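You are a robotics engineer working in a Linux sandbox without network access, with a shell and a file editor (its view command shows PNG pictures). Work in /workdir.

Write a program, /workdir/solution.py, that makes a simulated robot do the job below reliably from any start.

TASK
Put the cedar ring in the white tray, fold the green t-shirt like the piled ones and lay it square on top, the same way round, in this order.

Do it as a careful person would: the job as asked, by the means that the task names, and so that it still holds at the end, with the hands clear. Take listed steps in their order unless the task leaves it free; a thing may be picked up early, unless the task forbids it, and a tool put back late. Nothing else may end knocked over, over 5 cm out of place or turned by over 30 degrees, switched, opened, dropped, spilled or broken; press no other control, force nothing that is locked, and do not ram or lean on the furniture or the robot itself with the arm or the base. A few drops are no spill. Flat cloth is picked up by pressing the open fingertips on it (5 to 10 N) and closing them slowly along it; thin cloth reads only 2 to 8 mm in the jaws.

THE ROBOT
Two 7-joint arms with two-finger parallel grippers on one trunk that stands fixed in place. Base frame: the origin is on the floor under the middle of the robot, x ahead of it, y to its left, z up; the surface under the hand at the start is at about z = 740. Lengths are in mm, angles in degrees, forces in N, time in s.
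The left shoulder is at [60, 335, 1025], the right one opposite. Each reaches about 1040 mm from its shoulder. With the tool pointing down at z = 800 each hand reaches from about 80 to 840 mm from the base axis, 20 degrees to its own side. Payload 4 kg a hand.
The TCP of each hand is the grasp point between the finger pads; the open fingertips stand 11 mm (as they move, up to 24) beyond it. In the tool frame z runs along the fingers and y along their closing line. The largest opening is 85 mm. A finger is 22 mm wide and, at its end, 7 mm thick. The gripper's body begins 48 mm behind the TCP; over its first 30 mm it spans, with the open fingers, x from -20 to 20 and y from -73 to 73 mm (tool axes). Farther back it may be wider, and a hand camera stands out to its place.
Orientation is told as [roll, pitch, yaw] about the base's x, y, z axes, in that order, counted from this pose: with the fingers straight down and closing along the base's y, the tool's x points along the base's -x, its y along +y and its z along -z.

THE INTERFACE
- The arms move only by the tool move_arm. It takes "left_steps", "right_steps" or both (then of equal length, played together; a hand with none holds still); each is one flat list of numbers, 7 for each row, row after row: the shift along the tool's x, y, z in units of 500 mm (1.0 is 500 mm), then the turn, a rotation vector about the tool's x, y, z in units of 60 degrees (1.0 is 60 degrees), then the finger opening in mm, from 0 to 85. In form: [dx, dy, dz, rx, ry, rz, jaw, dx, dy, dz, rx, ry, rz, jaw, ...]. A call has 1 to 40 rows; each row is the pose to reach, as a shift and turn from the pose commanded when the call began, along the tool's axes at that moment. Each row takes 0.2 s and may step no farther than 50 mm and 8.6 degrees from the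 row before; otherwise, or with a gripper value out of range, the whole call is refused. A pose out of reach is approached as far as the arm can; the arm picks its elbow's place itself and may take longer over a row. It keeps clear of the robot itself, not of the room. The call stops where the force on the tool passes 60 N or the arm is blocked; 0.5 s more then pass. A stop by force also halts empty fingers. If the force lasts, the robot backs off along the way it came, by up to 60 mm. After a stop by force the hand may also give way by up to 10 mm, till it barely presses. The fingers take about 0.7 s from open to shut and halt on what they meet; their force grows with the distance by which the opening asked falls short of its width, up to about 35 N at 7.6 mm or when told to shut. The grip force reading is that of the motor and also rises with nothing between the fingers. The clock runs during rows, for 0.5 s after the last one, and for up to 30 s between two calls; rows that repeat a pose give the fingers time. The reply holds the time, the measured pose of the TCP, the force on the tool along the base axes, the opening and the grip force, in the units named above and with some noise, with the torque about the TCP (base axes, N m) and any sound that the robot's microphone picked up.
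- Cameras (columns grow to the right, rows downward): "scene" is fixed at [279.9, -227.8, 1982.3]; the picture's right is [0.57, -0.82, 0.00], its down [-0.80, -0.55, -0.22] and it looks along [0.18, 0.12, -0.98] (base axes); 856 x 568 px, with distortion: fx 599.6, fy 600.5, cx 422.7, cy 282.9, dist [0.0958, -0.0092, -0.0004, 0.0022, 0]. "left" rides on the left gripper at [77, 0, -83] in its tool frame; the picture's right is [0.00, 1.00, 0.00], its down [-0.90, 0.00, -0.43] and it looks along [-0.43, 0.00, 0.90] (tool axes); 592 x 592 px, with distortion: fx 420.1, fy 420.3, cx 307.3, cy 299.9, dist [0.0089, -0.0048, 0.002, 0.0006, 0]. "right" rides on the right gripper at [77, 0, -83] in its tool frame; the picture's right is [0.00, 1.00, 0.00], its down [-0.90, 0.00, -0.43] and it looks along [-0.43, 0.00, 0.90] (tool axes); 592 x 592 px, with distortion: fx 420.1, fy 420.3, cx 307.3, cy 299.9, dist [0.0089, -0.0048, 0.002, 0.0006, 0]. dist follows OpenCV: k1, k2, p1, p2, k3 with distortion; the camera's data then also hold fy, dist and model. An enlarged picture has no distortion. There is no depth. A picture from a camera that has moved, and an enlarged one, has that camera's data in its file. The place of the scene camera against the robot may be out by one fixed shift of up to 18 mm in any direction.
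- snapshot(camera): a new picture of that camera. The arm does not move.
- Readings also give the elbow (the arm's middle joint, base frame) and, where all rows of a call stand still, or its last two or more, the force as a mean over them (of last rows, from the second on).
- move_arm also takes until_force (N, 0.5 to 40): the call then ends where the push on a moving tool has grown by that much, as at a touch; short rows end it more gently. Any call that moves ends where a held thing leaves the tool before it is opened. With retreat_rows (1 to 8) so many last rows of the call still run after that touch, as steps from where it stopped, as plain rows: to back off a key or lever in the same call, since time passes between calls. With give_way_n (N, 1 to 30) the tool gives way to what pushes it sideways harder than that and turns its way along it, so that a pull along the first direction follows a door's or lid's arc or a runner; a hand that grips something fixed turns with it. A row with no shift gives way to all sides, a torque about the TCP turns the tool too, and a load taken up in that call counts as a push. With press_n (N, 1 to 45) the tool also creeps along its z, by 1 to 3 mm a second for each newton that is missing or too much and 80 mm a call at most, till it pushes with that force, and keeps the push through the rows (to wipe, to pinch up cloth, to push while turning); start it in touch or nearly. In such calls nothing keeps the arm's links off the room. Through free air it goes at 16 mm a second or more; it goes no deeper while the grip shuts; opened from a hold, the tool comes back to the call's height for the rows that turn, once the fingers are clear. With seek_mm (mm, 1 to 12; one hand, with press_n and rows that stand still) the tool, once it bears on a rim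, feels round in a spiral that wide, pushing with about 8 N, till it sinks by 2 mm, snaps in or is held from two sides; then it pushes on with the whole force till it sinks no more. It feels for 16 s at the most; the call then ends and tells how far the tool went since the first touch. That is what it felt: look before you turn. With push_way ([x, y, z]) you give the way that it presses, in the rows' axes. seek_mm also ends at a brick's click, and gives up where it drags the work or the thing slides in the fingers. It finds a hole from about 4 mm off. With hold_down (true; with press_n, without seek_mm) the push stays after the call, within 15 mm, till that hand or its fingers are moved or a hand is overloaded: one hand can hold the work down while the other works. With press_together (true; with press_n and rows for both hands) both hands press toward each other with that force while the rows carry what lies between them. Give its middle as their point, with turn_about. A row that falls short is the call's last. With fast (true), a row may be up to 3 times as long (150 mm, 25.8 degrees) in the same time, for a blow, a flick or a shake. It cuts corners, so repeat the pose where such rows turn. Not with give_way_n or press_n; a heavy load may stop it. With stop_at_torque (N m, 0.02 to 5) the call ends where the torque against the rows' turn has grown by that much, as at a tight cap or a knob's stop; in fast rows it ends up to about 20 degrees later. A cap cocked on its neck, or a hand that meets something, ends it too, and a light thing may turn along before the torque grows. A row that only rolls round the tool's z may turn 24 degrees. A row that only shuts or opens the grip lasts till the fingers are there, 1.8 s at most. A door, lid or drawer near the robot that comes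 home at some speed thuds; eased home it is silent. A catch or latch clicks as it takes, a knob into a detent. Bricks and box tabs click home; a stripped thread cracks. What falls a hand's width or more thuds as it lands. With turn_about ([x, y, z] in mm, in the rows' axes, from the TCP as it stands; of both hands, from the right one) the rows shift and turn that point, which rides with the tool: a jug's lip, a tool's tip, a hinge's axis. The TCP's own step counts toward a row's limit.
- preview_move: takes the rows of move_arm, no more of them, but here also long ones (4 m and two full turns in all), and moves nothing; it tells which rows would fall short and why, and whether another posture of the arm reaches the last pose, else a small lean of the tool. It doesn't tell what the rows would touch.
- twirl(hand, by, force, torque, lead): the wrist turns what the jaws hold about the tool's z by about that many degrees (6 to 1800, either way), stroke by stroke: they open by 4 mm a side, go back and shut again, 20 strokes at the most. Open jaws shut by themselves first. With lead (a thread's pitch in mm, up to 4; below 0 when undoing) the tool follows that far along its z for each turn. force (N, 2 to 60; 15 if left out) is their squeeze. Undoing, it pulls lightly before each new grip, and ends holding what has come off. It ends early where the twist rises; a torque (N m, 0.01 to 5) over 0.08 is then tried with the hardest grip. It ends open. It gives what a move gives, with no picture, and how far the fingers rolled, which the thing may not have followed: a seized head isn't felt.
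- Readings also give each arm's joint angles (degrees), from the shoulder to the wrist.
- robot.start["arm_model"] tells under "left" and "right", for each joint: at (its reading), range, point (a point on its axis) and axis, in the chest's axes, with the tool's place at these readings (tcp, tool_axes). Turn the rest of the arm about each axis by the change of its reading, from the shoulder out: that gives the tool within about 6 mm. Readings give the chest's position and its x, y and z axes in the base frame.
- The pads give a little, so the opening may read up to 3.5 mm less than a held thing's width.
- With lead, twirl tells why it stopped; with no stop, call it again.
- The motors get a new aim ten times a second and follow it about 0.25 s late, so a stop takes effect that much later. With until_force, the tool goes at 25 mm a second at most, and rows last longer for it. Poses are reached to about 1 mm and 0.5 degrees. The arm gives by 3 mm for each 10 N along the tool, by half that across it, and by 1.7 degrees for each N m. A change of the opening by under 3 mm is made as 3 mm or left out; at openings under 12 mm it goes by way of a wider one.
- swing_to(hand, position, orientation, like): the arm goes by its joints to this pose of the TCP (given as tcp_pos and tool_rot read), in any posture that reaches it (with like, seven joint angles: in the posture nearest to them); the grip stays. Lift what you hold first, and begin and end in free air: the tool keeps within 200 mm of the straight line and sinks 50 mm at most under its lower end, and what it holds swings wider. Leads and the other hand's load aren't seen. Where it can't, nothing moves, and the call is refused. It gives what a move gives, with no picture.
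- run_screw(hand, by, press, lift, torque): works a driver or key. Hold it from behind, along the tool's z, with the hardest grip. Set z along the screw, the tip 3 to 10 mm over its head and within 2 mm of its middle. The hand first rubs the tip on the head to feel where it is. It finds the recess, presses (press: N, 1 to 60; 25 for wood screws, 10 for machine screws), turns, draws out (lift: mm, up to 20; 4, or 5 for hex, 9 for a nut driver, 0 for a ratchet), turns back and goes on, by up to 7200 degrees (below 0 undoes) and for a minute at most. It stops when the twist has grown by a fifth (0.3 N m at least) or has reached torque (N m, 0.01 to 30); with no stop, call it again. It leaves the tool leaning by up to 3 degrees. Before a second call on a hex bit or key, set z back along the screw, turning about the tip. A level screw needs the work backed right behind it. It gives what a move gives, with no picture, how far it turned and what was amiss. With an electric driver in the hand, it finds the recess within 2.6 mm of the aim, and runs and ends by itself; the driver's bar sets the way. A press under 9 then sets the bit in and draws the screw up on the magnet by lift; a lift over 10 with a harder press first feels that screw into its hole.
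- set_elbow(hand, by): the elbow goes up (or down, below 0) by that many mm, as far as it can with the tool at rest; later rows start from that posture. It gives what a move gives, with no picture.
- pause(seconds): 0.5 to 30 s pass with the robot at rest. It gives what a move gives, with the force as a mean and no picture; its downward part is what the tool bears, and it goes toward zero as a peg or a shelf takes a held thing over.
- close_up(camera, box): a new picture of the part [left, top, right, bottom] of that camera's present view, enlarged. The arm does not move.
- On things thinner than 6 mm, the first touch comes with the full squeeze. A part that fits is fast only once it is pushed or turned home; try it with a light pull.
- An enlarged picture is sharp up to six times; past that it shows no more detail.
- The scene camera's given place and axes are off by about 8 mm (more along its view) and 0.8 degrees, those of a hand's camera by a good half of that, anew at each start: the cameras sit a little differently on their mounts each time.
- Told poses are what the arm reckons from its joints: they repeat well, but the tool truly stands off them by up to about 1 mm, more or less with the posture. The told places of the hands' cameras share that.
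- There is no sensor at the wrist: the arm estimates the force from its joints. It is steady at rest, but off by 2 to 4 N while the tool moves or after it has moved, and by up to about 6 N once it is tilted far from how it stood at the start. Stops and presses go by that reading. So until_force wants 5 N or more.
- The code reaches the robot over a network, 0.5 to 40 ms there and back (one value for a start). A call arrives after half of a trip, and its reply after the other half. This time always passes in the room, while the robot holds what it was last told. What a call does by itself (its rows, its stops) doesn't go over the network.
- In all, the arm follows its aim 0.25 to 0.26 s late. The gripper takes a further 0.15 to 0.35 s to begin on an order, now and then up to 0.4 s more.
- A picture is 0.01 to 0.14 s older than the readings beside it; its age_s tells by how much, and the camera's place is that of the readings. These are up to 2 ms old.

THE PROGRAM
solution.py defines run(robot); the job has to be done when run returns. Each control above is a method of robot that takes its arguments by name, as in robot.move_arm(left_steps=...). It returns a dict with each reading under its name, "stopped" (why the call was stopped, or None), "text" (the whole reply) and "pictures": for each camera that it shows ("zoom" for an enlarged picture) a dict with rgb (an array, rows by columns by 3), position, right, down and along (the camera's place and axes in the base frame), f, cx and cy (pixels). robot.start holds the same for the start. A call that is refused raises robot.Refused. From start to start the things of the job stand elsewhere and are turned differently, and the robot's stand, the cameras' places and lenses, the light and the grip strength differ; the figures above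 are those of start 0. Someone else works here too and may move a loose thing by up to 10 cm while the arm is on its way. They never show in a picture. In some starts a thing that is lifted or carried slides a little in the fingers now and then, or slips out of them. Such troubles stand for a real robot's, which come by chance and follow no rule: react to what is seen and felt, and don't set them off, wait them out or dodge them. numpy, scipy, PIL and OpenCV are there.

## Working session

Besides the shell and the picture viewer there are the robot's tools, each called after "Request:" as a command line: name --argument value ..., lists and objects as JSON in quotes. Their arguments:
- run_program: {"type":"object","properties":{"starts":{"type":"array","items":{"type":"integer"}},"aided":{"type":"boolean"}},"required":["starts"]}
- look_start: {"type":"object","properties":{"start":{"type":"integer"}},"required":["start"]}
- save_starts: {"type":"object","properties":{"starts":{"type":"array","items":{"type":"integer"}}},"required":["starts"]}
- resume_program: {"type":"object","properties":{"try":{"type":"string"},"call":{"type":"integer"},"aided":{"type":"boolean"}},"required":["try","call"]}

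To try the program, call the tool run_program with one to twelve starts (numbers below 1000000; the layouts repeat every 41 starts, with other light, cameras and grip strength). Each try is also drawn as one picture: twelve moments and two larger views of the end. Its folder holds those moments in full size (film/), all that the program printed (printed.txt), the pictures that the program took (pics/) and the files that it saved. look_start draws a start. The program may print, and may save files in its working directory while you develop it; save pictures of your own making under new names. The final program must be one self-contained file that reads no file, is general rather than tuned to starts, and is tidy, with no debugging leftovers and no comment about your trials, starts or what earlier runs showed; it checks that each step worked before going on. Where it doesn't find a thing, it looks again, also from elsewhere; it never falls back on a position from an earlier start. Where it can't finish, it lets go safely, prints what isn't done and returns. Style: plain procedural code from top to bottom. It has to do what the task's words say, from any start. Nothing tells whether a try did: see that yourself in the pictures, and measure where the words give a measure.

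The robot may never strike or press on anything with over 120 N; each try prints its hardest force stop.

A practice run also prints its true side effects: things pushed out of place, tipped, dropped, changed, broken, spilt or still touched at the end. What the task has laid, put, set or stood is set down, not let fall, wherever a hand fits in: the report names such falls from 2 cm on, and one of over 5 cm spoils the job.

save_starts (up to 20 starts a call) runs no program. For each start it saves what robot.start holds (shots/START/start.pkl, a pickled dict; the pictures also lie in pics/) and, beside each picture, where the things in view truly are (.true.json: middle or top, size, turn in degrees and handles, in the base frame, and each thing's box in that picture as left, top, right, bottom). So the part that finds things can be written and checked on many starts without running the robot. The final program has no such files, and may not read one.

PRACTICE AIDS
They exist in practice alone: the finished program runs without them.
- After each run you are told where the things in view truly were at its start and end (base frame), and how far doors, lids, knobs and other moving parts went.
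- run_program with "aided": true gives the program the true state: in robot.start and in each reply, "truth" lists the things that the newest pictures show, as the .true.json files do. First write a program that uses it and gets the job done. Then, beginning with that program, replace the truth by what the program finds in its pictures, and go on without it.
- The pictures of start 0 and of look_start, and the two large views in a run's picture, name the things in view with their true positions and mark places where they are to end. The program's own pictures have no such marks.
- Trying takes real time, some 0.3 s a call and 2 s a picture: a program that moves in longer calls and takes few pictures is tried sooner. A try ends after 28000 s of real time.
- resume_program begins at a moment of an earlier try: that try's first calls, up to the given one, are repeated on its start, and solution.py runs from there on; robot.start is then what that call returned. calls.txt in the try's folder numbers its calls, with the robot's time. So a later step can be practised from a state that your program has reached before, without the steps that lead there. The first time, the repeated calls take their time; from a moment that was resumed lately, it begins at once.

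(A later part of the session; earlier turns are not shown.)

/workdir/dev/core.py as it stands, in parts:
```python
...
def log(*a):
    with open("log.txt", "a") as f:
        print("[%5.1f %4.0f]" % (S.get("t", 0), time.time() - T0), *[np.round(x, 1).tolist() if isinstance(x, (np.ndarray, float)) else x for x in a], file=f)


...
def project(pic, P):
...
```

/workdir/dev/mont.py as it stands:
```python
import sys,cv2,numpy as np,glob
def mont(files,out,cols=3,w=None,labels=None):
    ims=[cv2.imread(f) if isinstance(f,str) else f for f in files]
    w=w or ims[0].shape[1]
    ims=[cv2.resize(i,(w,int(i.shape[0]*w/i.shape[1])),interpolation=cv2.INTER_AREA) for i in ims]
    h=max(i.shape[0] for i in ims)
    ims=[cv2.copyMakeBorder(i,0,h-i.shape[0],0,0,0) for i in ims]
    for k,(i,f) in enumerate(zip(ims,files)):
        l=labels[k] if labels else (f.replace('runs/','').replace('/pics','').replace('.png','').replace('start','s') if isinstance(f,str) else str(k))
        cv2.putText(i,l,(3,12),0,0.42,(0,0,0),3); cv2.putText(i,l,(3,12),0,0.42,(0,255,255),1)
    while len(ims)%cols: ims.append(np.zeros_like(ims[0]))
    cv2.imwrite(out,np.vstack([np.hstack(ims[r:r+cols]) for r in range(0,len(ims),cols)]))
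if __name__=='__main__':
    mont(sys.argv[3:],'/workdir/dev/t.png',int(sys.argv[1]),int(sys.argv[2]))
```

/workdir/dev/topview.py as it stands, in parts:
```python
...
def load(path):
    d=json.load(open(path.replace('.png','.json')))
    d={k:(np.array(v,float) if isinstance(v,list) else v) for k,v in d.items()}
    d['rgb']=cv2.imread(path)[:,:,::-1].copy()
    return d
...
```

Request:
run_program --starts '[1,3,7,10,16,19,22,25,27,30,34,40]' --aided true

```text
start 1: the program ran to its end; ended at 28 s after 13 calls; force stops 0; side effects: none; picture: runs/011_start1/film.png
truly, at the start (base frame, mm): cedar ring middle [482.0, 435.0, 790.0], turned -81.0 degrees; tee tray top [717.0, -460.0, 744.0], turned -90.0 degrees; green t-shirt middle [568.0, 4.0, 772.0], its own corners (two of the hem, then the upper outer ends) [[489.0, -1.0, 741.0], [561.0, 8.0, 741.0], [617.0, -94.0, 741.0], [513.0, 81.0, 741.0]], the middle of its top edge [652.0, -18.0, 745.0], 20% lying open; folded orange t-shirt middle [483.0, 440.0, 771.0], turned -89.0 degrees; folded red t-shirt middle [482.0, 432.0, 750.0], turned -92.0 degrees
truly, at the end (base frame, mm): cedar ring middle [482.0, 435.0, 790.0], turned -81.0 degrees; tee tray top [717.0, -460.0, 744.0], turned -90.0 degrees; green t-shirt middle [568.0, 4.0, 772.0], its own corners (two of the hem, then the upper outer ends) [[489.0, -1.0, 741.0], [561.0, 8.0, 741.0], [617.0, -94.0, 741.0], [513.0, 81.0, 741.0]], the middle of its top edge [652.0, -18.0, 745.0], 20% lying open; folded orange t-shirt middle [483.0, 440.0, 771.0], turned -89.0 degrees; folded red t-shirt middle [482.0, 432.0, 750.0], turned -92.0 degrees; tub middle [717.0, 430.0, 777.0], turned -90.0 degrees; blue shorts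 middle [721.0, 429.0, 775.0], its own corners (two of the hem, then the upper outer ends) [[672.0, 446.0, 745.0], [714.0, 330.0, 745.0], [755.0, 378.0, 745.0], [752.0, 423.0, 745.0]], the middle of its top edge [815.0, 459.0, 749.0], 26% lying open

start 3: the program ran to its end; ended at 28 s after 13 calls; force stops 0; side effects: none; picture: runs/011_start3/film.png
truly, at the start (base frame, mm): cedar ring middle [385.0, 555.0, 790.0], turned -81.0 degrees; tee tray top [617.0, -360.0, 744.0], turned -90.0 degrees; green t-shirt middle [468.0, 104.0, 772.0], its own corners (two of the hem, then the upper outer ends) [[389.0, 100.0, 741.0], [461.0, 109.0, 741.0], [517.0, 6.0, 741.0], [413.0, 181.0, 741.0]], the middle of its top edge [552.0, 82.0, 745.0], 20% lying open; blue shorts middle [621.0, 530.0, 775.0], its own corners (two of the hem, then the upper outer ends) [[572.0, 546.0, 745.0], [614.0, 430.0, 745.0], [655.0, 478.0, 745.0], [652.0, 523.0, 745.0]], the middle of its top edge [715.0, 559.0, 749.0], 26% lying open; folded orange t-shirt middle [386.0, 560.0, 771.0], turned -89.0 degrees; tub middle [617.0, 530.0, 777.0], turned -90.0 degrees; folded red t-shirt middle [385.0, 552.0, 750.0], turned -91.0 degrees; box leaflet middle [829.0, 345.0, 873.0], turned -90.0 degrees
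truly, at the end (base frame, mm): cedar ring middle [385.0, 555.0, 790.0], turned -81.0 degrees; tee tray top [617.0, -360.0, 744.0], turned -90.0 degrees; green t-shirt middle [468.0, 104.0, 772.0], its own corners (two of the hem, then the upper outer ends) [[389.0, 100.0, 741.0], [461.0, 109.0, 741.0], [517.0, 6.0, 741.0], [413.0, 181.0, 741.0]], the middle of its top edge [552.0, 82.0, 745.0], 20% lying open; folded orange t-shirt middle [386.0, 560.0, 771.0], turned -89.0 degrees; folded red t-shirt middle [385.0, 552.0, 750.0], turned -91.0 degrees; tub middle [617.0, 530.0, 777.0], turned -90.0 degrees; blue shorts middle [621.0, 530.0, 775.0], its own corners (two of the hem, then the upper outer ends) [[572.0, 546.0, 745.0], [614.0, 430.0, 745.0], [655.0, 478.0, 745.0], [652.0, 523.0, 745.0]], the middle of its top edge [715.0, 559.0, 749.0], 26% lying open

start 7: the program ran to its end; ended at 26 s after 13 calls; force stops 0; side effects: none; picture: runs/011_start7/film.png
truly, at the start (base frame, mm): cedar ring middle [435.0, 605.0, 790.0], turned -81.0 degrees; tee tray top [667.0, -310.0, 744.0], turned -90.0 degrees; green t-shirt middle [512.0, 136.0, 772.0], its own corners (two of the hem, then the upper outer ends) [[591.0, 140.0, 741.0], [519.0, 131.0, 741.0], [463.0, 234.0, 741.0], [567.0, 59.0, 741.0]], the middle of its top edge [428.0, 158.0, 745.0], 20% lying open
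truly, at the end (base frame, mm): cedar ring middle [435.0, 605.0, 790.0], turned -81.0 degrees; tee tray top [667.0, -310.0, 744.0], turned -90.0 degrees; green t-shirt middle [512.0, 136.0, 772.0], its own corners (two of the hem, then the upper outer ends) [[591.0, 140.0, 741.0], [519.0, 131.0, 741.0], [463.0, 234.0, 741.0], [567.0, 59.0, 741.0]], the middle of its top edge [428.0, 158.0, 745.0], 20% lying open; folded orange t-shirt middle [436.0, 610.0, 771.0], turned -89.0 degrees; folded red t-shirt middle [435.0, 602.0, 750.0], turned -91.0 degrees; tub middle [667.0, 580.0, 777.0], turned -90.0 degrees; blue shorts middle [671.0, 579.0, 775.0], its own corners (two of the hem, then the upper outer ends) [[622.0, 596.0, 745.0], [664.0, 480.0, 745.0], [705.0, 528.0, 745.0], [702.0, 573.0, 745.0]], the middle of its top edge [765.0, 609.0, 749.0], 26% lying open

start 10: the program ran to its end; ended at 28 s after 13 calls; force stops 0; side effects: none; picture: runs/011_start10/film.png
truly, at the start (base frame, mm): cedar ring middle [535.0, 555.0, 790.0], turned -81.0 degrees; tee tray top [767.0, -360.0, 744.0], turned -90.0 degrees; green t-shirt middle [612.0, 86.0, 772.0], its own corners (two of the hem, then the upper outer ends) [[691.0, 90.0, 741.0], [619.0, 81.0, 741.0], [563.0, 184.0, 741.0], [667.0, 9.0, 741.0]], the middle of its top edge [528.0, 108.0, 745.0], 20% lying open; folded orange t-shirt middle [536.0, 560.0, 771.0], turned -89.0 degrees; folded red t-shirt middle [535.0, 552.0, 750.0], turned -91.0 degrees; cedar block middle [495.0, -385.0, 779.0], turned -73.0 degrees
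truly, at the end (base frame, mm): cedar ring middle [535.0, 555.0, 790.0], turned -81.0 degrees; tee tray top [767.0, -360.0, 744.0], turned -90.0 degrees; green t-shirt middle [612.0, 86.0, 772.0], its own corners (two of the hem, then the upper outer ends) [[691.0, 90.0, 741.0], [619.0, 81.0, 741.0], [563.0, 184.0, 741.0], [667.0, 9.0, 741.0]], the middle of its top edge [528.0, 108.0, 745.0], 20% lying open; folded orange t-shirt middle [536.0, 560.0, 771.0], turned -89.0 degrees; folded red t-shirt middle [535.0, 552.0, 750.0], turned -91.0 degrees; tub middle [767.0, 530.0, 777.0], turned -90.0 degrees; blue shorts middle [771.0, 530.0, 775.0], its own corners (two of the hem, then the upper outer ends) [[722.0, 546.0, 745.0], [764.0, 430.0, 745.0], [805.0, 479.0, 745.0], [802.0, 523.0, 745.0]], the middle of its top edge [865.0, 559.0, 749.0], 26% lying open

start 16: the program ran to its end; ended at 30 s after 13 calls; force stops 0; side effects: none; picture: runs/011_start16/film.png
truly, at the start (base frame, mm): cedar ring middle [385.0, 555.0, 790.0], turned -81.0 degrees; tee tray top [617.0, -360.0, 744.0], turned -90.0 degrees; green t-shirt middle [462.0, 86.0, 772.0], its own corners (two of the hem, then the upper outer ends) [[541.0, 90.0, 741.0], [469.0, 81.0, 741.0], [413.0, 184.0, 741.0], [517.0, 9.0, 741.0]], the middle of its top edge [378.0, 108.0, 745.0], 20% lying open; blue shorts middle [621.0, 530.0, 775.0], its own corners (two of the hem, then the upper outer ends) [[572.0, 546.0, 745.0], [614.0, 430.0, 745.0], [655.0, 478.0, 745.0], [652.0, 523.0, 745.0]], the middle of its top edge [715.0, 559.0, 749.0], 26% lying open; tub middle [617.0, 530.0, 777.0], turned -90.0 degrees; folded orange t-shirt middle [386.0, 560.0, 771.0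], turned -89.0 degrees; folded red t-shirt middle [385.0, 552.0, 750.0], turned -91.0 degrees; box leaflet middle [829.0, 345.0, 873.0], turned -90.0 degrees
truly, at the end (base frame, mm): cedar ring middle [385.0, 555.0, 790.0], turned -81.0 degrees; tee tray top [617.0, -360.0, 744.0], turned -90.0 degrees; green t-shirt middle [462.0, 86.0, 772.0], its own corners (two of the hem, then the upper outer ends) [[541.0, 90.0, 741.0], [469.0, 81.0, 741.0], [413.0, 184.0, 741.0], [517.0, 9.0, 741.0]], the middle of its top edge [378.0, 108.0, 745.0], 20% lying open; folded orange t-shirt middle [386.0, 560.0, 771.0], turned -89.0 degrees; folded red t-shirt middle [385.0, 552.0, 750.0], turned -91.0 degrees; tub middle [617.0, 530.0, 777.0], turned -90.0 degrees; blue shorts middle [621.0, 530.0, 775.0], its own corners (two of the hem, then the upper outer ends) [[572.0, 546.0, 745.0], [614.0, 430.0, 745.0], [655.0, 478.0, 745.0], [652.0, 523.0, 745.0]], the middle of its top edge [715.0, 559.0, 749.0], 26% lying open

start 19: the program ran to its end; ended at 27 s after 13 calls; force stops 0; side effects: none; picture: runs/011_start19/film.png
truly, at the start (base frame, mm): cedar ring middle [435.0, 405.0, 790.0], turned -81.0 degrees; tee tray top [667.0, -510.0, 744.0], turned -90.0 degrees; green t-shirt middle [512.0, -64.0, 772.0], its own corners (two of the hem, then the upper outer ends) [[591.0, -60.0, 741.0], [519.0, -69.0, 741.0], [463.0, 34.0, 741.0], [567.0, -141.0, 741.0]], the middle of its top edge [428.0, -42.0, 745.0], 20% lying open; folded orange t-shirt middle [436.0, 410.0, 771.0], turned -89.0 degrees; folded red t-shirt middle [435.0, 402.0, 750.0], turned -91.0 degrees
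truly, at the end (base frame, mm): cedar ring middle [435.0, 405.0, 790.0], turned -81.0 degrees; tee tray top [667.0, -510.0, 744.0], turned -90.0 degrees; green t-shirt middle [512.0, -64.0, 772.0], its own corners (two of the hem, then the upper outer ends) [[591.0, -60.0, 741.0], [519.0, -69.0, 741.0], [463.0, 34.0, 741.0], [567.0, -141.0, 741.0]], the middle of its top edge [428.0, -42.0, 745.0], 20% lying open; folded orange t-shirt middle [436.0, 410.0, 771.0], turned -89.0 degrees; folded red t-shirt middle [435.0, 402.0, 750.0], turned -91.0 degrees; tub middle [667.0, 380.0, 777.0], turned -90.0 degrees; blue shorts middle [671.0, 379.0, 775.0], its own corners (two of the hem, then the upper outer ends) [[622.0, 396.0, 745.0], [664.0, 280.0, 745.0], [705.0, 328.0, 745.0], [702.0, 373.0, 745.0]], the middle of its top edge [765.0, 409.0, 749.0], 26% lying open

start 22: the program ran to its end; ended at 30 s after 13 calls; force stops 0; side effects: none; picture: runs/011_start22/film.png
truly, at the start (base frame, mm): cedar ring middle [535.0, 505.0, 790.0], turned -81.0 degrees; tee tray top [767.0, -410.0, 744.0], turned -90.0 degrees; green t-shirt middle [612.0, 36.0, 772.0], its own corners (two of the hem, then the upper outer ends) [[691.0, 40.0, 741.0], [619.0, 31.0, 741.0], [563.0, 134.0, 741.0], [667.0, -41.0, 741.0]], the middle of its top edge [528.0, 58.0, 745.0], 20% lying open; cedar block middle [495.0, -435.0, 779.0], turned -73.0 degrees; folded grey shorts middle [536.0, -432.0, 763.0], turned -89.0 degrees; brush middle [570.0, -435.0, 784.0], turned -88.0 degrees; folded black shorts middle [523.0, -442.0, 747.0], turned -91.0 degrees
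truly, at the end (base frame, mm): cedar ring middle [535.0, 505.0, 790.0], turned -81.0 degrees; tee tray top [767.0, -410.0, 744.0], turned -90.0 degrees; green t-shirt middle [612.0, 36.0, 772.0], its own corners (two of the hem, then the upper outer ends) [[691.0, 40.0, 741.0], [619.0, 31.0, 741.0], [563.0, 134.0, 741.0], [667.0, -41.0, 741.0]], the middle of its top edge [528.0, 58.0, 745.0], 20% lying open; folded orange t-shirt middle [536.0, 510.0, 771.0], turned -89.0 degrees; folded red t-shirt middle [535.0, 502.0, 750.0], turned -91.0 degrees; tub middle [767.0, 480.0, 777.0], turned -90.0 degrees; blue shorts middle [771.0, 479.0, 775.0], its own corners (two of the hem, then the upper outer ends) [[722.0, 496.0, 745.0], [764.0, 380.0, 745.0], [805.0, 428.0, 745.0], [802.0, 473.0, 745.0]], the middle of its top edge [865.0, 509.0, 749.0], 26% lying open

start 25: the program ran to its end; ended at 30 s after 13 calls; force stops 0; side effects: none; picture: runs/011_start25/film.png
truly, at the start (base frame, mm): cedar ring middle [485.0, 505.0, 790.0], turned -81.0 degrees; tee tray top [717.0, -410.0, 744.0], turned -90.0 degrees; green t-shirt middle [562.0, 36.0, 772.0], its own corners (two of the hem, then the upper outer ends) [[641.0, 40.0, 741.0], [569.0, 31.0, 741.0], [513.0, 134.0, 741.0], [617.0, -41.0, 741.0]], the middle of its top edge [478.0, 58.0, 745.0], 20% lying open; brush middle [520.0, -435.0, 784.0], turned -88.0 degrees; cedar block middle [445.0, -435.0, 779.0], turned -73.0 degrees; folded grey shorts middle [486.0, -432.0, 763.0], turned -89.0 degrees; folded orange t-shirt middle [486.0, 510.0, 771.0], turned -89.0 degrees; folded black shorts middle [473.0, -442.0, 747.0], turned -91.0 degrees; folded red t-shirt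 middle [485.0, 502.0, 750.0], turned -91.0 degrees; white tray middle [717.0, -410.0, 765.0], turned -90.0 degrees; blue shorts middle [721.0, 479.0, 775.0], its own corners (two of the hem, then the upper outer ends) [[672.0, 496.0, 745.0], [714.0, 380.0, 745.0], [755.0, 428.0, 745.0], [752.0, 473.0, 745.0]], the middle of its top edge [815.0, 509.0, 749.0], 26% lying open; tub middle [717.0, 480.0, 777.0], turned -90.0 degrees
truly, at the end (base frame, mm): cedar ring middle [485.0, 505.0, 790.0], turned -81.0 degrees; tee tray top [717.0, -410.0, 744.0], turned -90.0 degrees; green t-shirt middle [562.0, 36.0, 772.0], its own corners (two of the hem, then the upper outer ends) [[641.0, 40.0, 741.0], [569.0, 31.0, 741.0], [513.0, 134.0, 741.0], [617.0, -41.0, 741.0]], the middle of its top edge [478.0, 58.0, 745.0], 20% lying open; folded orange t-shirt middle [486.0, 510.0, 771.0], turned -89.0 degrees; folded red t-shirt middle [485.0, 502.0, 750.0], turned -91.0 degrees; tub middle [717.0, 480.0, 777.0], turned -90.0 degrees; blue shorts middle [721.0, 479.0, 775.0], its own corners (two of the hem, then the upper outer ends) [[672.0, 496.0, 745.0], [714.0, 380.0, 745.0], [755.0, 428.0, 745.0], [752.0, 473.0, 745.0]], the middle of its top edge [815.0, 509.0, 749.0], 26% lying open

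start 27: the program ran to its end; ended at 29 s after 13 calls; force stops 0; side effects: none; picture: runs/011_start27/film.png
truly, at the start (base frame, mm): cedar ring middle [535.0, 455.0, 790.0], turned -81.0 degrees; tee tray top [767.0, -460.0, 744.0], turned -90.0 degrees; green t-shirt middle [612.0, -14.0, 772.0], its own corners (two of the hem, then the upper outer ends) [[691.0, -10.0, 741.0], [619.0, -19.0, 741.0], [563.0, 84.0, 741.0], [667.0, -91.0, 741.0]], the middle of its top edge [528.0, 8.0, 745.0], 20% lying open
truly, at the end (base frame, mm): cedar ring middle [535.0, 455.0, 790.0], turned -81.0 degrees; tee tray top [767.0, -460.0, 744.0], turned -90.0 degrees; green t-shirt middle [612.0, -14.0, 772.0], its own corners (two of the hem, then the upper outer ends) [[691.0, -10.0, 741.0], [619.0, -19.0, 741.0], [563.0, 84.0, 741.0], [667.0, -91.0, 741.0]], the middle of its top edge [528.0, 8.0, 745.0], 20% lying open; folded orange t-shirt middle [536.0, 460.0, 771.0], turned -89.0 degrees; folded red t-shirt middle [535.0, 452.0, 750.0], turned -91.0 degrees; tub middle [767.0, 430.0, 777.0], turned -90.0 degrees; blue shorts middle [771.0, 429.0, 775.0], its own corners (two of the hem, then the upper outer ends) [[722.0, 446.0, 745.0], [764.0, 330.0, 745.0], [805.0, 378.0, 745.0], [802.0, 423.0, 745.0]], the middle of its top edge [865.0, 459.0, 749.0], 26% lying open

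start 30: the program ran to its end; ended at 29 s after 13 calls; force stops 0; side effects: none; picture: runs/011_start30/film.png
truly, at the start (base frame, mm): cedar ring middle [435.0, 505.0, 790.0], turned -81.0 degrees; tee tray top [667.0, -410.0, 744.0], turned -90.0 degrees; green t-shirt middle [512.0, 36.0, 772.0], its own corners (two of the hem, then the upper outer ends) [[591.0, 40.0, 741.0], [519.0, 31.0, 741.0], [463.0, 134.0, 741.0], [567.0, -41.0, 741.0]], the middle of its top edge [428.0, 58.0, 745.0], 20% lying open; brush middle [470.0, -435.0, 784.0], turned -88.0 degrees; cedar block middle [395.0, -435.0, 779.0], turned -73.0 degrees; folded grey shorts middle [436.0, -432.0, 763.0], turned -89.0 degrees; folded black shorts middle [423.0, -442.0, 747.0], turned -91.0 degrees
truly, at the end (base frame, mm): cedar ring middle [435.0, 505.0, 790.0], turned -81.0 degrees; tee tray top [667.0, -410.0, 744.0], turned -90.0 degrees; green t-shirt middle [512.0, 36.0, 772.0], its own corners (two of the hem, then the upper outer ends) [[591.0, 40.0, 741.0], [519.0, 31.0, 741.0], [463.0, 134.0, 741.0], [567.0, -41.0, 741.0]], the middle of its top edge [428.0, 58.0, 745.0], 20% lying open; folded orange t-shirt middle [436.0, 510.0, 771.0], turned -89.0 degrees; folded red t-shirt middle [435.0, 502.0, 750.0], turned -91.0 degrees; tub middle [667.0, 480.0, 777.0], turned -90.0 degrees; blue shorts middle [671.0, 479.0, 775.0], its own corners (two of the hem, then the upper outer ends) [[622.0, 496.0, 745.0], [664.0, 380.0, 745.0], [705.0, 428.0, 745.0], [702.0, 473.0, 745.0]], the middle of its top edge [765.0, 509.0, 749.0], 26% lying open

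start 34: the program ran to its end; ended at 30 s after 13 calls; force stops 0; side effects: none; picture: runs/011_start34/film.png
truly, at the start (base frame, mm): cedar ring middle [535.0, 555.0, 790.0], turned -81.0 degrees; tee tray top [767.0, -360.0, 744.0], turned -90.0 degrees; green t-shirt middle [618.0, 104.0, 772.0], its own corners (two of the hem, then the upper outer ends) [[539.0, 99.0, 741.0], [611.0, 108.0, 741.0], [667.0, 6.0, 741.0], [563.0, 181.0, 741.0]], the middle of its top edge [702.0, 82.0, 745.0], 20% lying open; folded orange t-shirt middle [536.0, 560.0, 771.0], turned -89.0 degrees; folded red t-shirt middle [535.0, 552.0, 750.0], turned -91.0 degrees; cedar block middle [495.0, -385.0, 779.0], turned -73.0 degrees; folded grey shorts middle [536.0, -382.0, 763.0], turned -89.0 degrees; brush middle [570.0, -385.0, 784.0], turned -88.0 degrees; blue shorts middle [771.0, 529.0, 775.0], its own corners (two of the hem, then the upper outer ends) [[722.0, 546.0, 745.0], [764.0, 430.0, 745.0], [805.0, 478.0, 745.0], [802.0, 523.0, 745.0]], the middle of its top edge [865.0, 559.0, 749.0], 26% lying open; folded black shorts middle [523.0, -392.0, 747.0], turned -91.0 degrees; tub middle [767.0, 530.0, 777.0], turned -90.0 degrees
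truly, at the end (base frame, mm): cedar ring middle [535.0, 555.0, 790.0], turned -81.0 degrees; tee tray top [767.0, -360.0, 744.0], turned -90.0 degrees; green t-shirt middle [618.0, 104.0, 772.0], its own corners (two of the hem, then the upper outer ends) [[539.0, 99.0, 741.0], [611.0, 108.0, 741.0], [667.0, 6.0, 741.0], [563.0, 181.0, 741.0]], the middle of its top edge [702.0, 82.0, 745.0], 20% lying open; folded orange t-shirt middle [536.0, 560.0, 771.0], turned -89.0 degrees; folded red t-shirt middle [535.0, 552.0, 750.0], turned -91.0 degrees; tub middle [767.0, 530.0, 777.0], turned -90.0 degrees; blue shorts middle [771.0, 529.0, 775.0], its own corners (two of the hem, then the upper outer ends) [[722.0, 546.0, 745.0], [764.0, 430.0, 745.0], [805.0, 478.0, 745.0], [802.0, 523.0, 745.0]], the middle of its top edge [865.0, 559.0, 749.0], 26% lying open

start 40: the program ran to its end; ended at 27 s after 13 calls; force stops 0; side effects: none; picture: runs/011_start40/film.png
truly, at the start (base frame, mm): cedar ring middle [535.0, 455.0, 790.0], turned -81.0 degrees; tee tray top [767.0, -460.0, 744.0], turned -90.0 degrees; green t-shirt middle [612.0, -14.0, 772.0], its own corners (two of the hem, then the upper outer ends) [[691.0, -10.0, 741.0], [619.0, -19.0, 741.0], [563.0, 84.0, 741.0], [667.0, -91.0, 741.0]], the middle of its top edge [528.0, 8.0, 745.0], 20% lying open; folded orange t-shirt middle [536.0, 460.0, 771.0], turned -89.0 degrees; folded red t-shirt middle [535.0, 452.0, 750.0], turned -91.0 degrees; cedar block middle [495.0, -485.0, 779.0], turned -73.0 degrees
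truly, at the end (base frame, mm): cedar ring middle [535.0, 455.0, 790.0], turned -81.0 degrees; tee tray top [767.0, -460.0, 744.0], turned -90.0 degrees; green t-shirt middle [612.0, -14.0, 772.0], its own corners (two of the hem, then the upper outer ends) [[691.0, -10.0, 741.0], [619.0, -19.0, 741.0], [563.0, 84.0, 741.0], [667.0, -91.0, 741.0]], the middle of its top edge [528.0, 8.0, 745.0], 20% lying open; folded orange t-shirt middle [536.0, 460.0, 771.0], turned -89.0 degrees; folded red t-shirt middle [535.0, 452.0, 750.0], turned -91.0 degrees; tub middle [767.0, 430.0, 777.0], turned -90.0 degrees; blue shorts middle [771.0, 429.0, 775.0], its own corners (two of the hem, then the upper outer ends) [[722.0, 446.0, 745.0], [764.0, 330.0, 745.0], [805.0, 378.0, 745.0], [802.0, 423.0, 745.0]], the middle of its top edge [865.0, 459.0, 749.0], 26% lying open
```

```bash
cd /workdir
cp dev/core.py dev/core_009.py; grep -h -E "!!|cal|sides" runs/011_start{3,7,19}/log.txt | cut -c1-250; python dev/mont.py 6 250 $(for s in 1 7 19 34; do ls runs/011_start$s/pics/*.png | grep -v 000_; done)
```

```text
[ 22.7   22] cal |l [428.5, 137.9, 1247.6] [90, 0, -25] F [1.2, -1.1, 0.6] jaw 85.2 0.1 q357 [-19, -22, 72] |r [399.8, -380.2, 1080.1] [180, 0, 0] F [0.9, -0.9, -0.1] jaw 85.2 0.1 q357 [7, -1, 10]
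[ 25.6   23] sides |l [306.1, 484.9, 1248.1] [180, 25, 0] F [2.4, 0.9, 0.9] jaw 85.2 0.0 q357 [12, -15, 44] |r [306.7, -275.4, 1246.6] [180, 25, 0] F [0.2, 0.2, 1.8] jaw 85.2 0.0 q357 [-12, -1, -8]
[ 20.9   27] cal |l [471.5, 168.9, 1247.6] [90, 0, -26] F [-0.8, 2.7, 1.2] jaw 85.0 0.1 q357 [-23, -19, 74] |r [399.7, -380.1, 1080.1] [180, 0, 0] F [0.2, 0.0, -0.1] jaw 85.0 0.1 q357 [7, -1, 10]
[ 23.9   29] sides |l [354.2, 516.1, 1248.3] [181, 25, 0] F [0.4, 3.7, -0.4] jaw 85.0 0.0 q357 [5, -18, 45] |r [357.0, -242.5, 1246.4] [180, 25, 0] F [0.2, 0.1, -0.4] jaw 85.0 0.1 q357 [-16, 3, -16]
[ 21.4   21] cal |l [473.1, -29.6, 1246.8] [90, 0, -26] F [-0.7, 1.1, 0.5] jaw 85.3 0.0 q357 [-62, 17, 38] |r [400.0, -380.1, 1080.0] [180, 0, 0] F [0.4, -0.5, 0.3] jaw 85.3 0.1 q357 [-6, 0, 8]
[ 24.4   24] sides |l [355.4, 316.3, 1246.7] [180, 26, 0] F [-1.5, 0.8, 2.1] jaw 85.3 0.0 q357 [-24, -19, 20] |r [354.9, -443.7, 1247.7] [180, 26, 0] F [0.4, -0.4, -1.2] jaw 85.3 0.0 q357 [13, -8, 27]
```

View /workdir/dev/t.png

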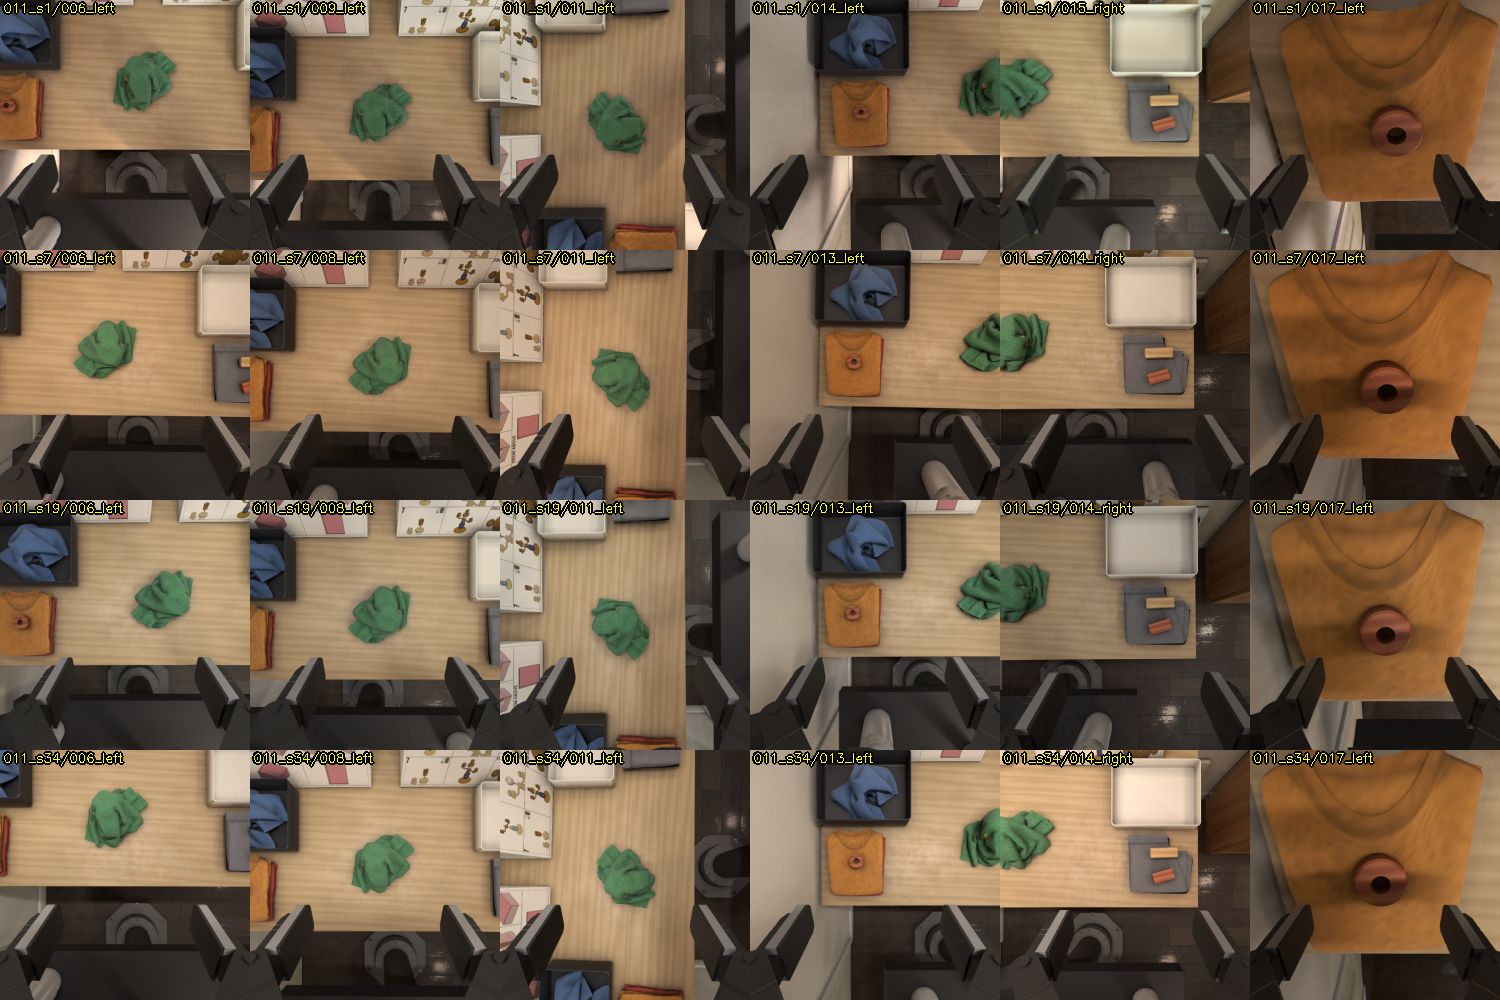

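```bash
cd /workdir; cat > dev/data.py <<'E'
import glob,json,sys,numpy as np,cv2,importlib.util
sys.path.insert(0,'/workdir/dev')
from topview import load
def module(*files):
    import types
    M=types.ModuleType('sol'); exec(compile(''.join(open('/workdir/'+f).read() for f in files),'sol','exec'),M.__dict__); M.log=lambda *a:None; return M
def things(s): return {t['name']:t for t in json.load(open(f'/workdir/shots/{s if s<40 else 27}/pics/000_scene.true.json'))['things']}
def offset(s): return np.array(things(s)['tee tray']['top'])-[717,-460,744]
def pics(run,s): return [load(f) for f in sorted(glob.glob(f'/workdir/runs/{run}_start{s}/pics/*.png')) if '000_' not in f]
def starts(run): return sorted(int(d.split('start')[-1]) for d in glob.glob(f'/workdir/runs/{run}_start*'))
E
cat > /tmp/a.py <<'E'
from data import *
M=module('dev/core.py')
spots={'wood1':(3,[400,250,740]),'wood2':(3,[350,330,740]),'woodfar':(1,[800,0,740]),'woodtub':(1,[700,265,740]),'woodtray':(1,[700,-300,740]),'orange':(3,[420,470,782]),'ring':(3,[485,472,798]),'hole':(3,[485,455,790]),'wall':(3,[500,680,740]),'floor':(1,[290,-100,740]),'tub':(1,[700,300,740]),'sign':(1,[850,250,740]),'tray':(4,[717,-460,744]),'traywall':(1,[717,-330,740]),'grey':(4,[410,-420,770]),'block':(4,[445,-485,790]),'brush':(4,[520,-485,795]),'green':(1,[565,0,800]),'ringnear':(5,[485,472,798]),'orangenear':(5,[485,510,782])}
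res={k:[] for k in spots}; woods=[]
for s in starts('011'):
    if s==1: continue
    P=pics('011',s); o=offset(s)
    def col(p,X):
        u,v=np.round(M.project(p,np.array(X,float)+o)).astype(int); return p['rgb'][v-1:v+2,u-1:u+2].reshape(-1,3).mean(0)
    for k,(i,X) in spots.items():
        j=3 if i==5 else i
        w=np.median([col(P[j],[x,y,740]) for x in (380,420,700,760) for y in ((170,200,230) if j!=4 else (-170,-200,-230))],0)
        l=np.log((col(P[i],X)+1)/w); res[k].append([l.mean(),l[0]-l[1],l[1]-l[2]])
        if k in('wood1','tray'): woods.append(w)
for k,v in res.items():
    v=np.array(v); print('%-10s'%k,' '.join('%s %5.2f..%5.2f'%(n,a,b) for n,a,b in zip(('L','rg','gb'),v.min(0),v.max(0))))
w=np.log(woods); print(np.array(woods).min(0),np.array(woods).max(0),(w[:,0]-w[:,1]).min(),(w[:,0]-w[:,1]).max(),(w[:,1]-w[:,2]).min(),(w[:,1]-w[:,2]).max())
E
cd dev && python /tmp/a.py 2>&1 || PYTHONPATH=/workdir/dev python /tmp/a.py
```

```text
Traceback (most recent call last):
  File "/tmp/a.py", line 1, in <module>
    from data import *
ModuleNotFoundError: No module named 'data'Traceback (most recent call last):
  File "/tmp/a.py", line 1, in <module>
    from data import *
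  File "/workdir/dev/data.py", line 1, in <module>
    import glob,json,sys,numpy as np,cv2,importlib.util
ModuleNotFoundError: No module named 'cv2'
```

```bash
cd /workdir/dev; echo $PYTHONPATH; cp /tmp/a.py a.py; python a.py
```

```text
wood1      L -0.00.. 0.15 rg -0.02.. 0.01 gb -0.04..-0.00
wood2      L -0.09.. 0.10 rg -0.01.. 0.02 gb -0.04.. 0.01
woodfar    L  0.07.. 0.17 rg -0.03..-0.00 gb -0.05..-0.01
woodtub    L -0.21..-0.02 rg -0.01.. 0.02 gb -0.03..-0.00
woodtray   L -0.27..-0.08 rg -0.01.. 0.02 gb -0.03.. 0.01
orange     L -0.52..-0.39 rg  0.24.. 0.27 gb  0.42.. 0.48
ring       L -0.78..-0.36 rg  0.33.. 0.43 gb  0.01.. 0.38
hole       L -1.43..-0.87 rg  0.23.. 0.43 gb  0.17.. 0.56
wall       L -0.13.. 0.16 rg -0.13..-0.06 gb -0.23..-0.12
floor      L -2.10..-0.41 rg -0.14.. 0.03 gb -0.28..-0.09
tub        L -1.25..-1.03 rg -0.08.. 0.03 gb -0.22..-0.02
sign       L  0.10.. 0.25 rg -0.13..-0.09 gb -0.21..-0.16
tray       L  0.21.. 0.32 rg -0.15..-0.10 gb -0.19..-0.14
traywall   L -0.41.. 0.16 rg -0.12..-0.01 gb -0.17..-0.03
grey       L -0.45..-0.31 rg -0.14..-0.12 gb -0.29..-0.21
block      L -0.58..-0.36 rg  0.33.. 0.43 gb  0.00.. 0.09
brush      L -0.16..-0.02 rg  0.04.. 0.08 gb  0.09.. 0.13
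green      L -0.59..-0.37 rg -0.58..-0.49 gb  0.01.. 0.08
ringnear   L -1.45..-0.60 rg  0.39.. 0.53 gb  0.11.. 0.21
orangenear L -1.32..-0.62 rg  0.23.. 0.32 gb  0.44.. 0.65
[150.38888889 126.44444444  93.94444444] [239.33333333 195.61111111 153.94444444] 0.1427653576021326 0.24755485299389157 0.22868572550302257 0.37024767057844876
```

```bash
cd /workdir; ls; ls dev; ls runs
```

```text
dev
pics
runs
shots
solution.py
start0
a.py
core.py
core_009.py
data.py
e1.py
e2.py
e3.py
e4.py
e5.py
e6.py
e7.py
flat.py
kin.py
lib.py
lib2.py
m0.png
m1.png
m6.py
mock.py
mont.py
ov.py
ov2.py
s1.py
sheet.py
t.png
topview.py
which.py
002_start1
004_start13
005_start13
005_start26
005_start3
005_start8
006_start13
006_start3
006_start8
007_start13
008_start1
008_start13
008_start2
008_start23
008_start3
008_start5
008_start6
008_start8
009_start0
009_start13
009_start14
009_start2
009_start23
009_start3
009_start4
009_start5
009_start6
009_start7
009_start8
009_start9
010_start13
011_start1
011_start10
011_start16
011_start19
011_start22
011_start25
011_start27
011_start3
011_start30
011_start34
011_start40
011_start7
```

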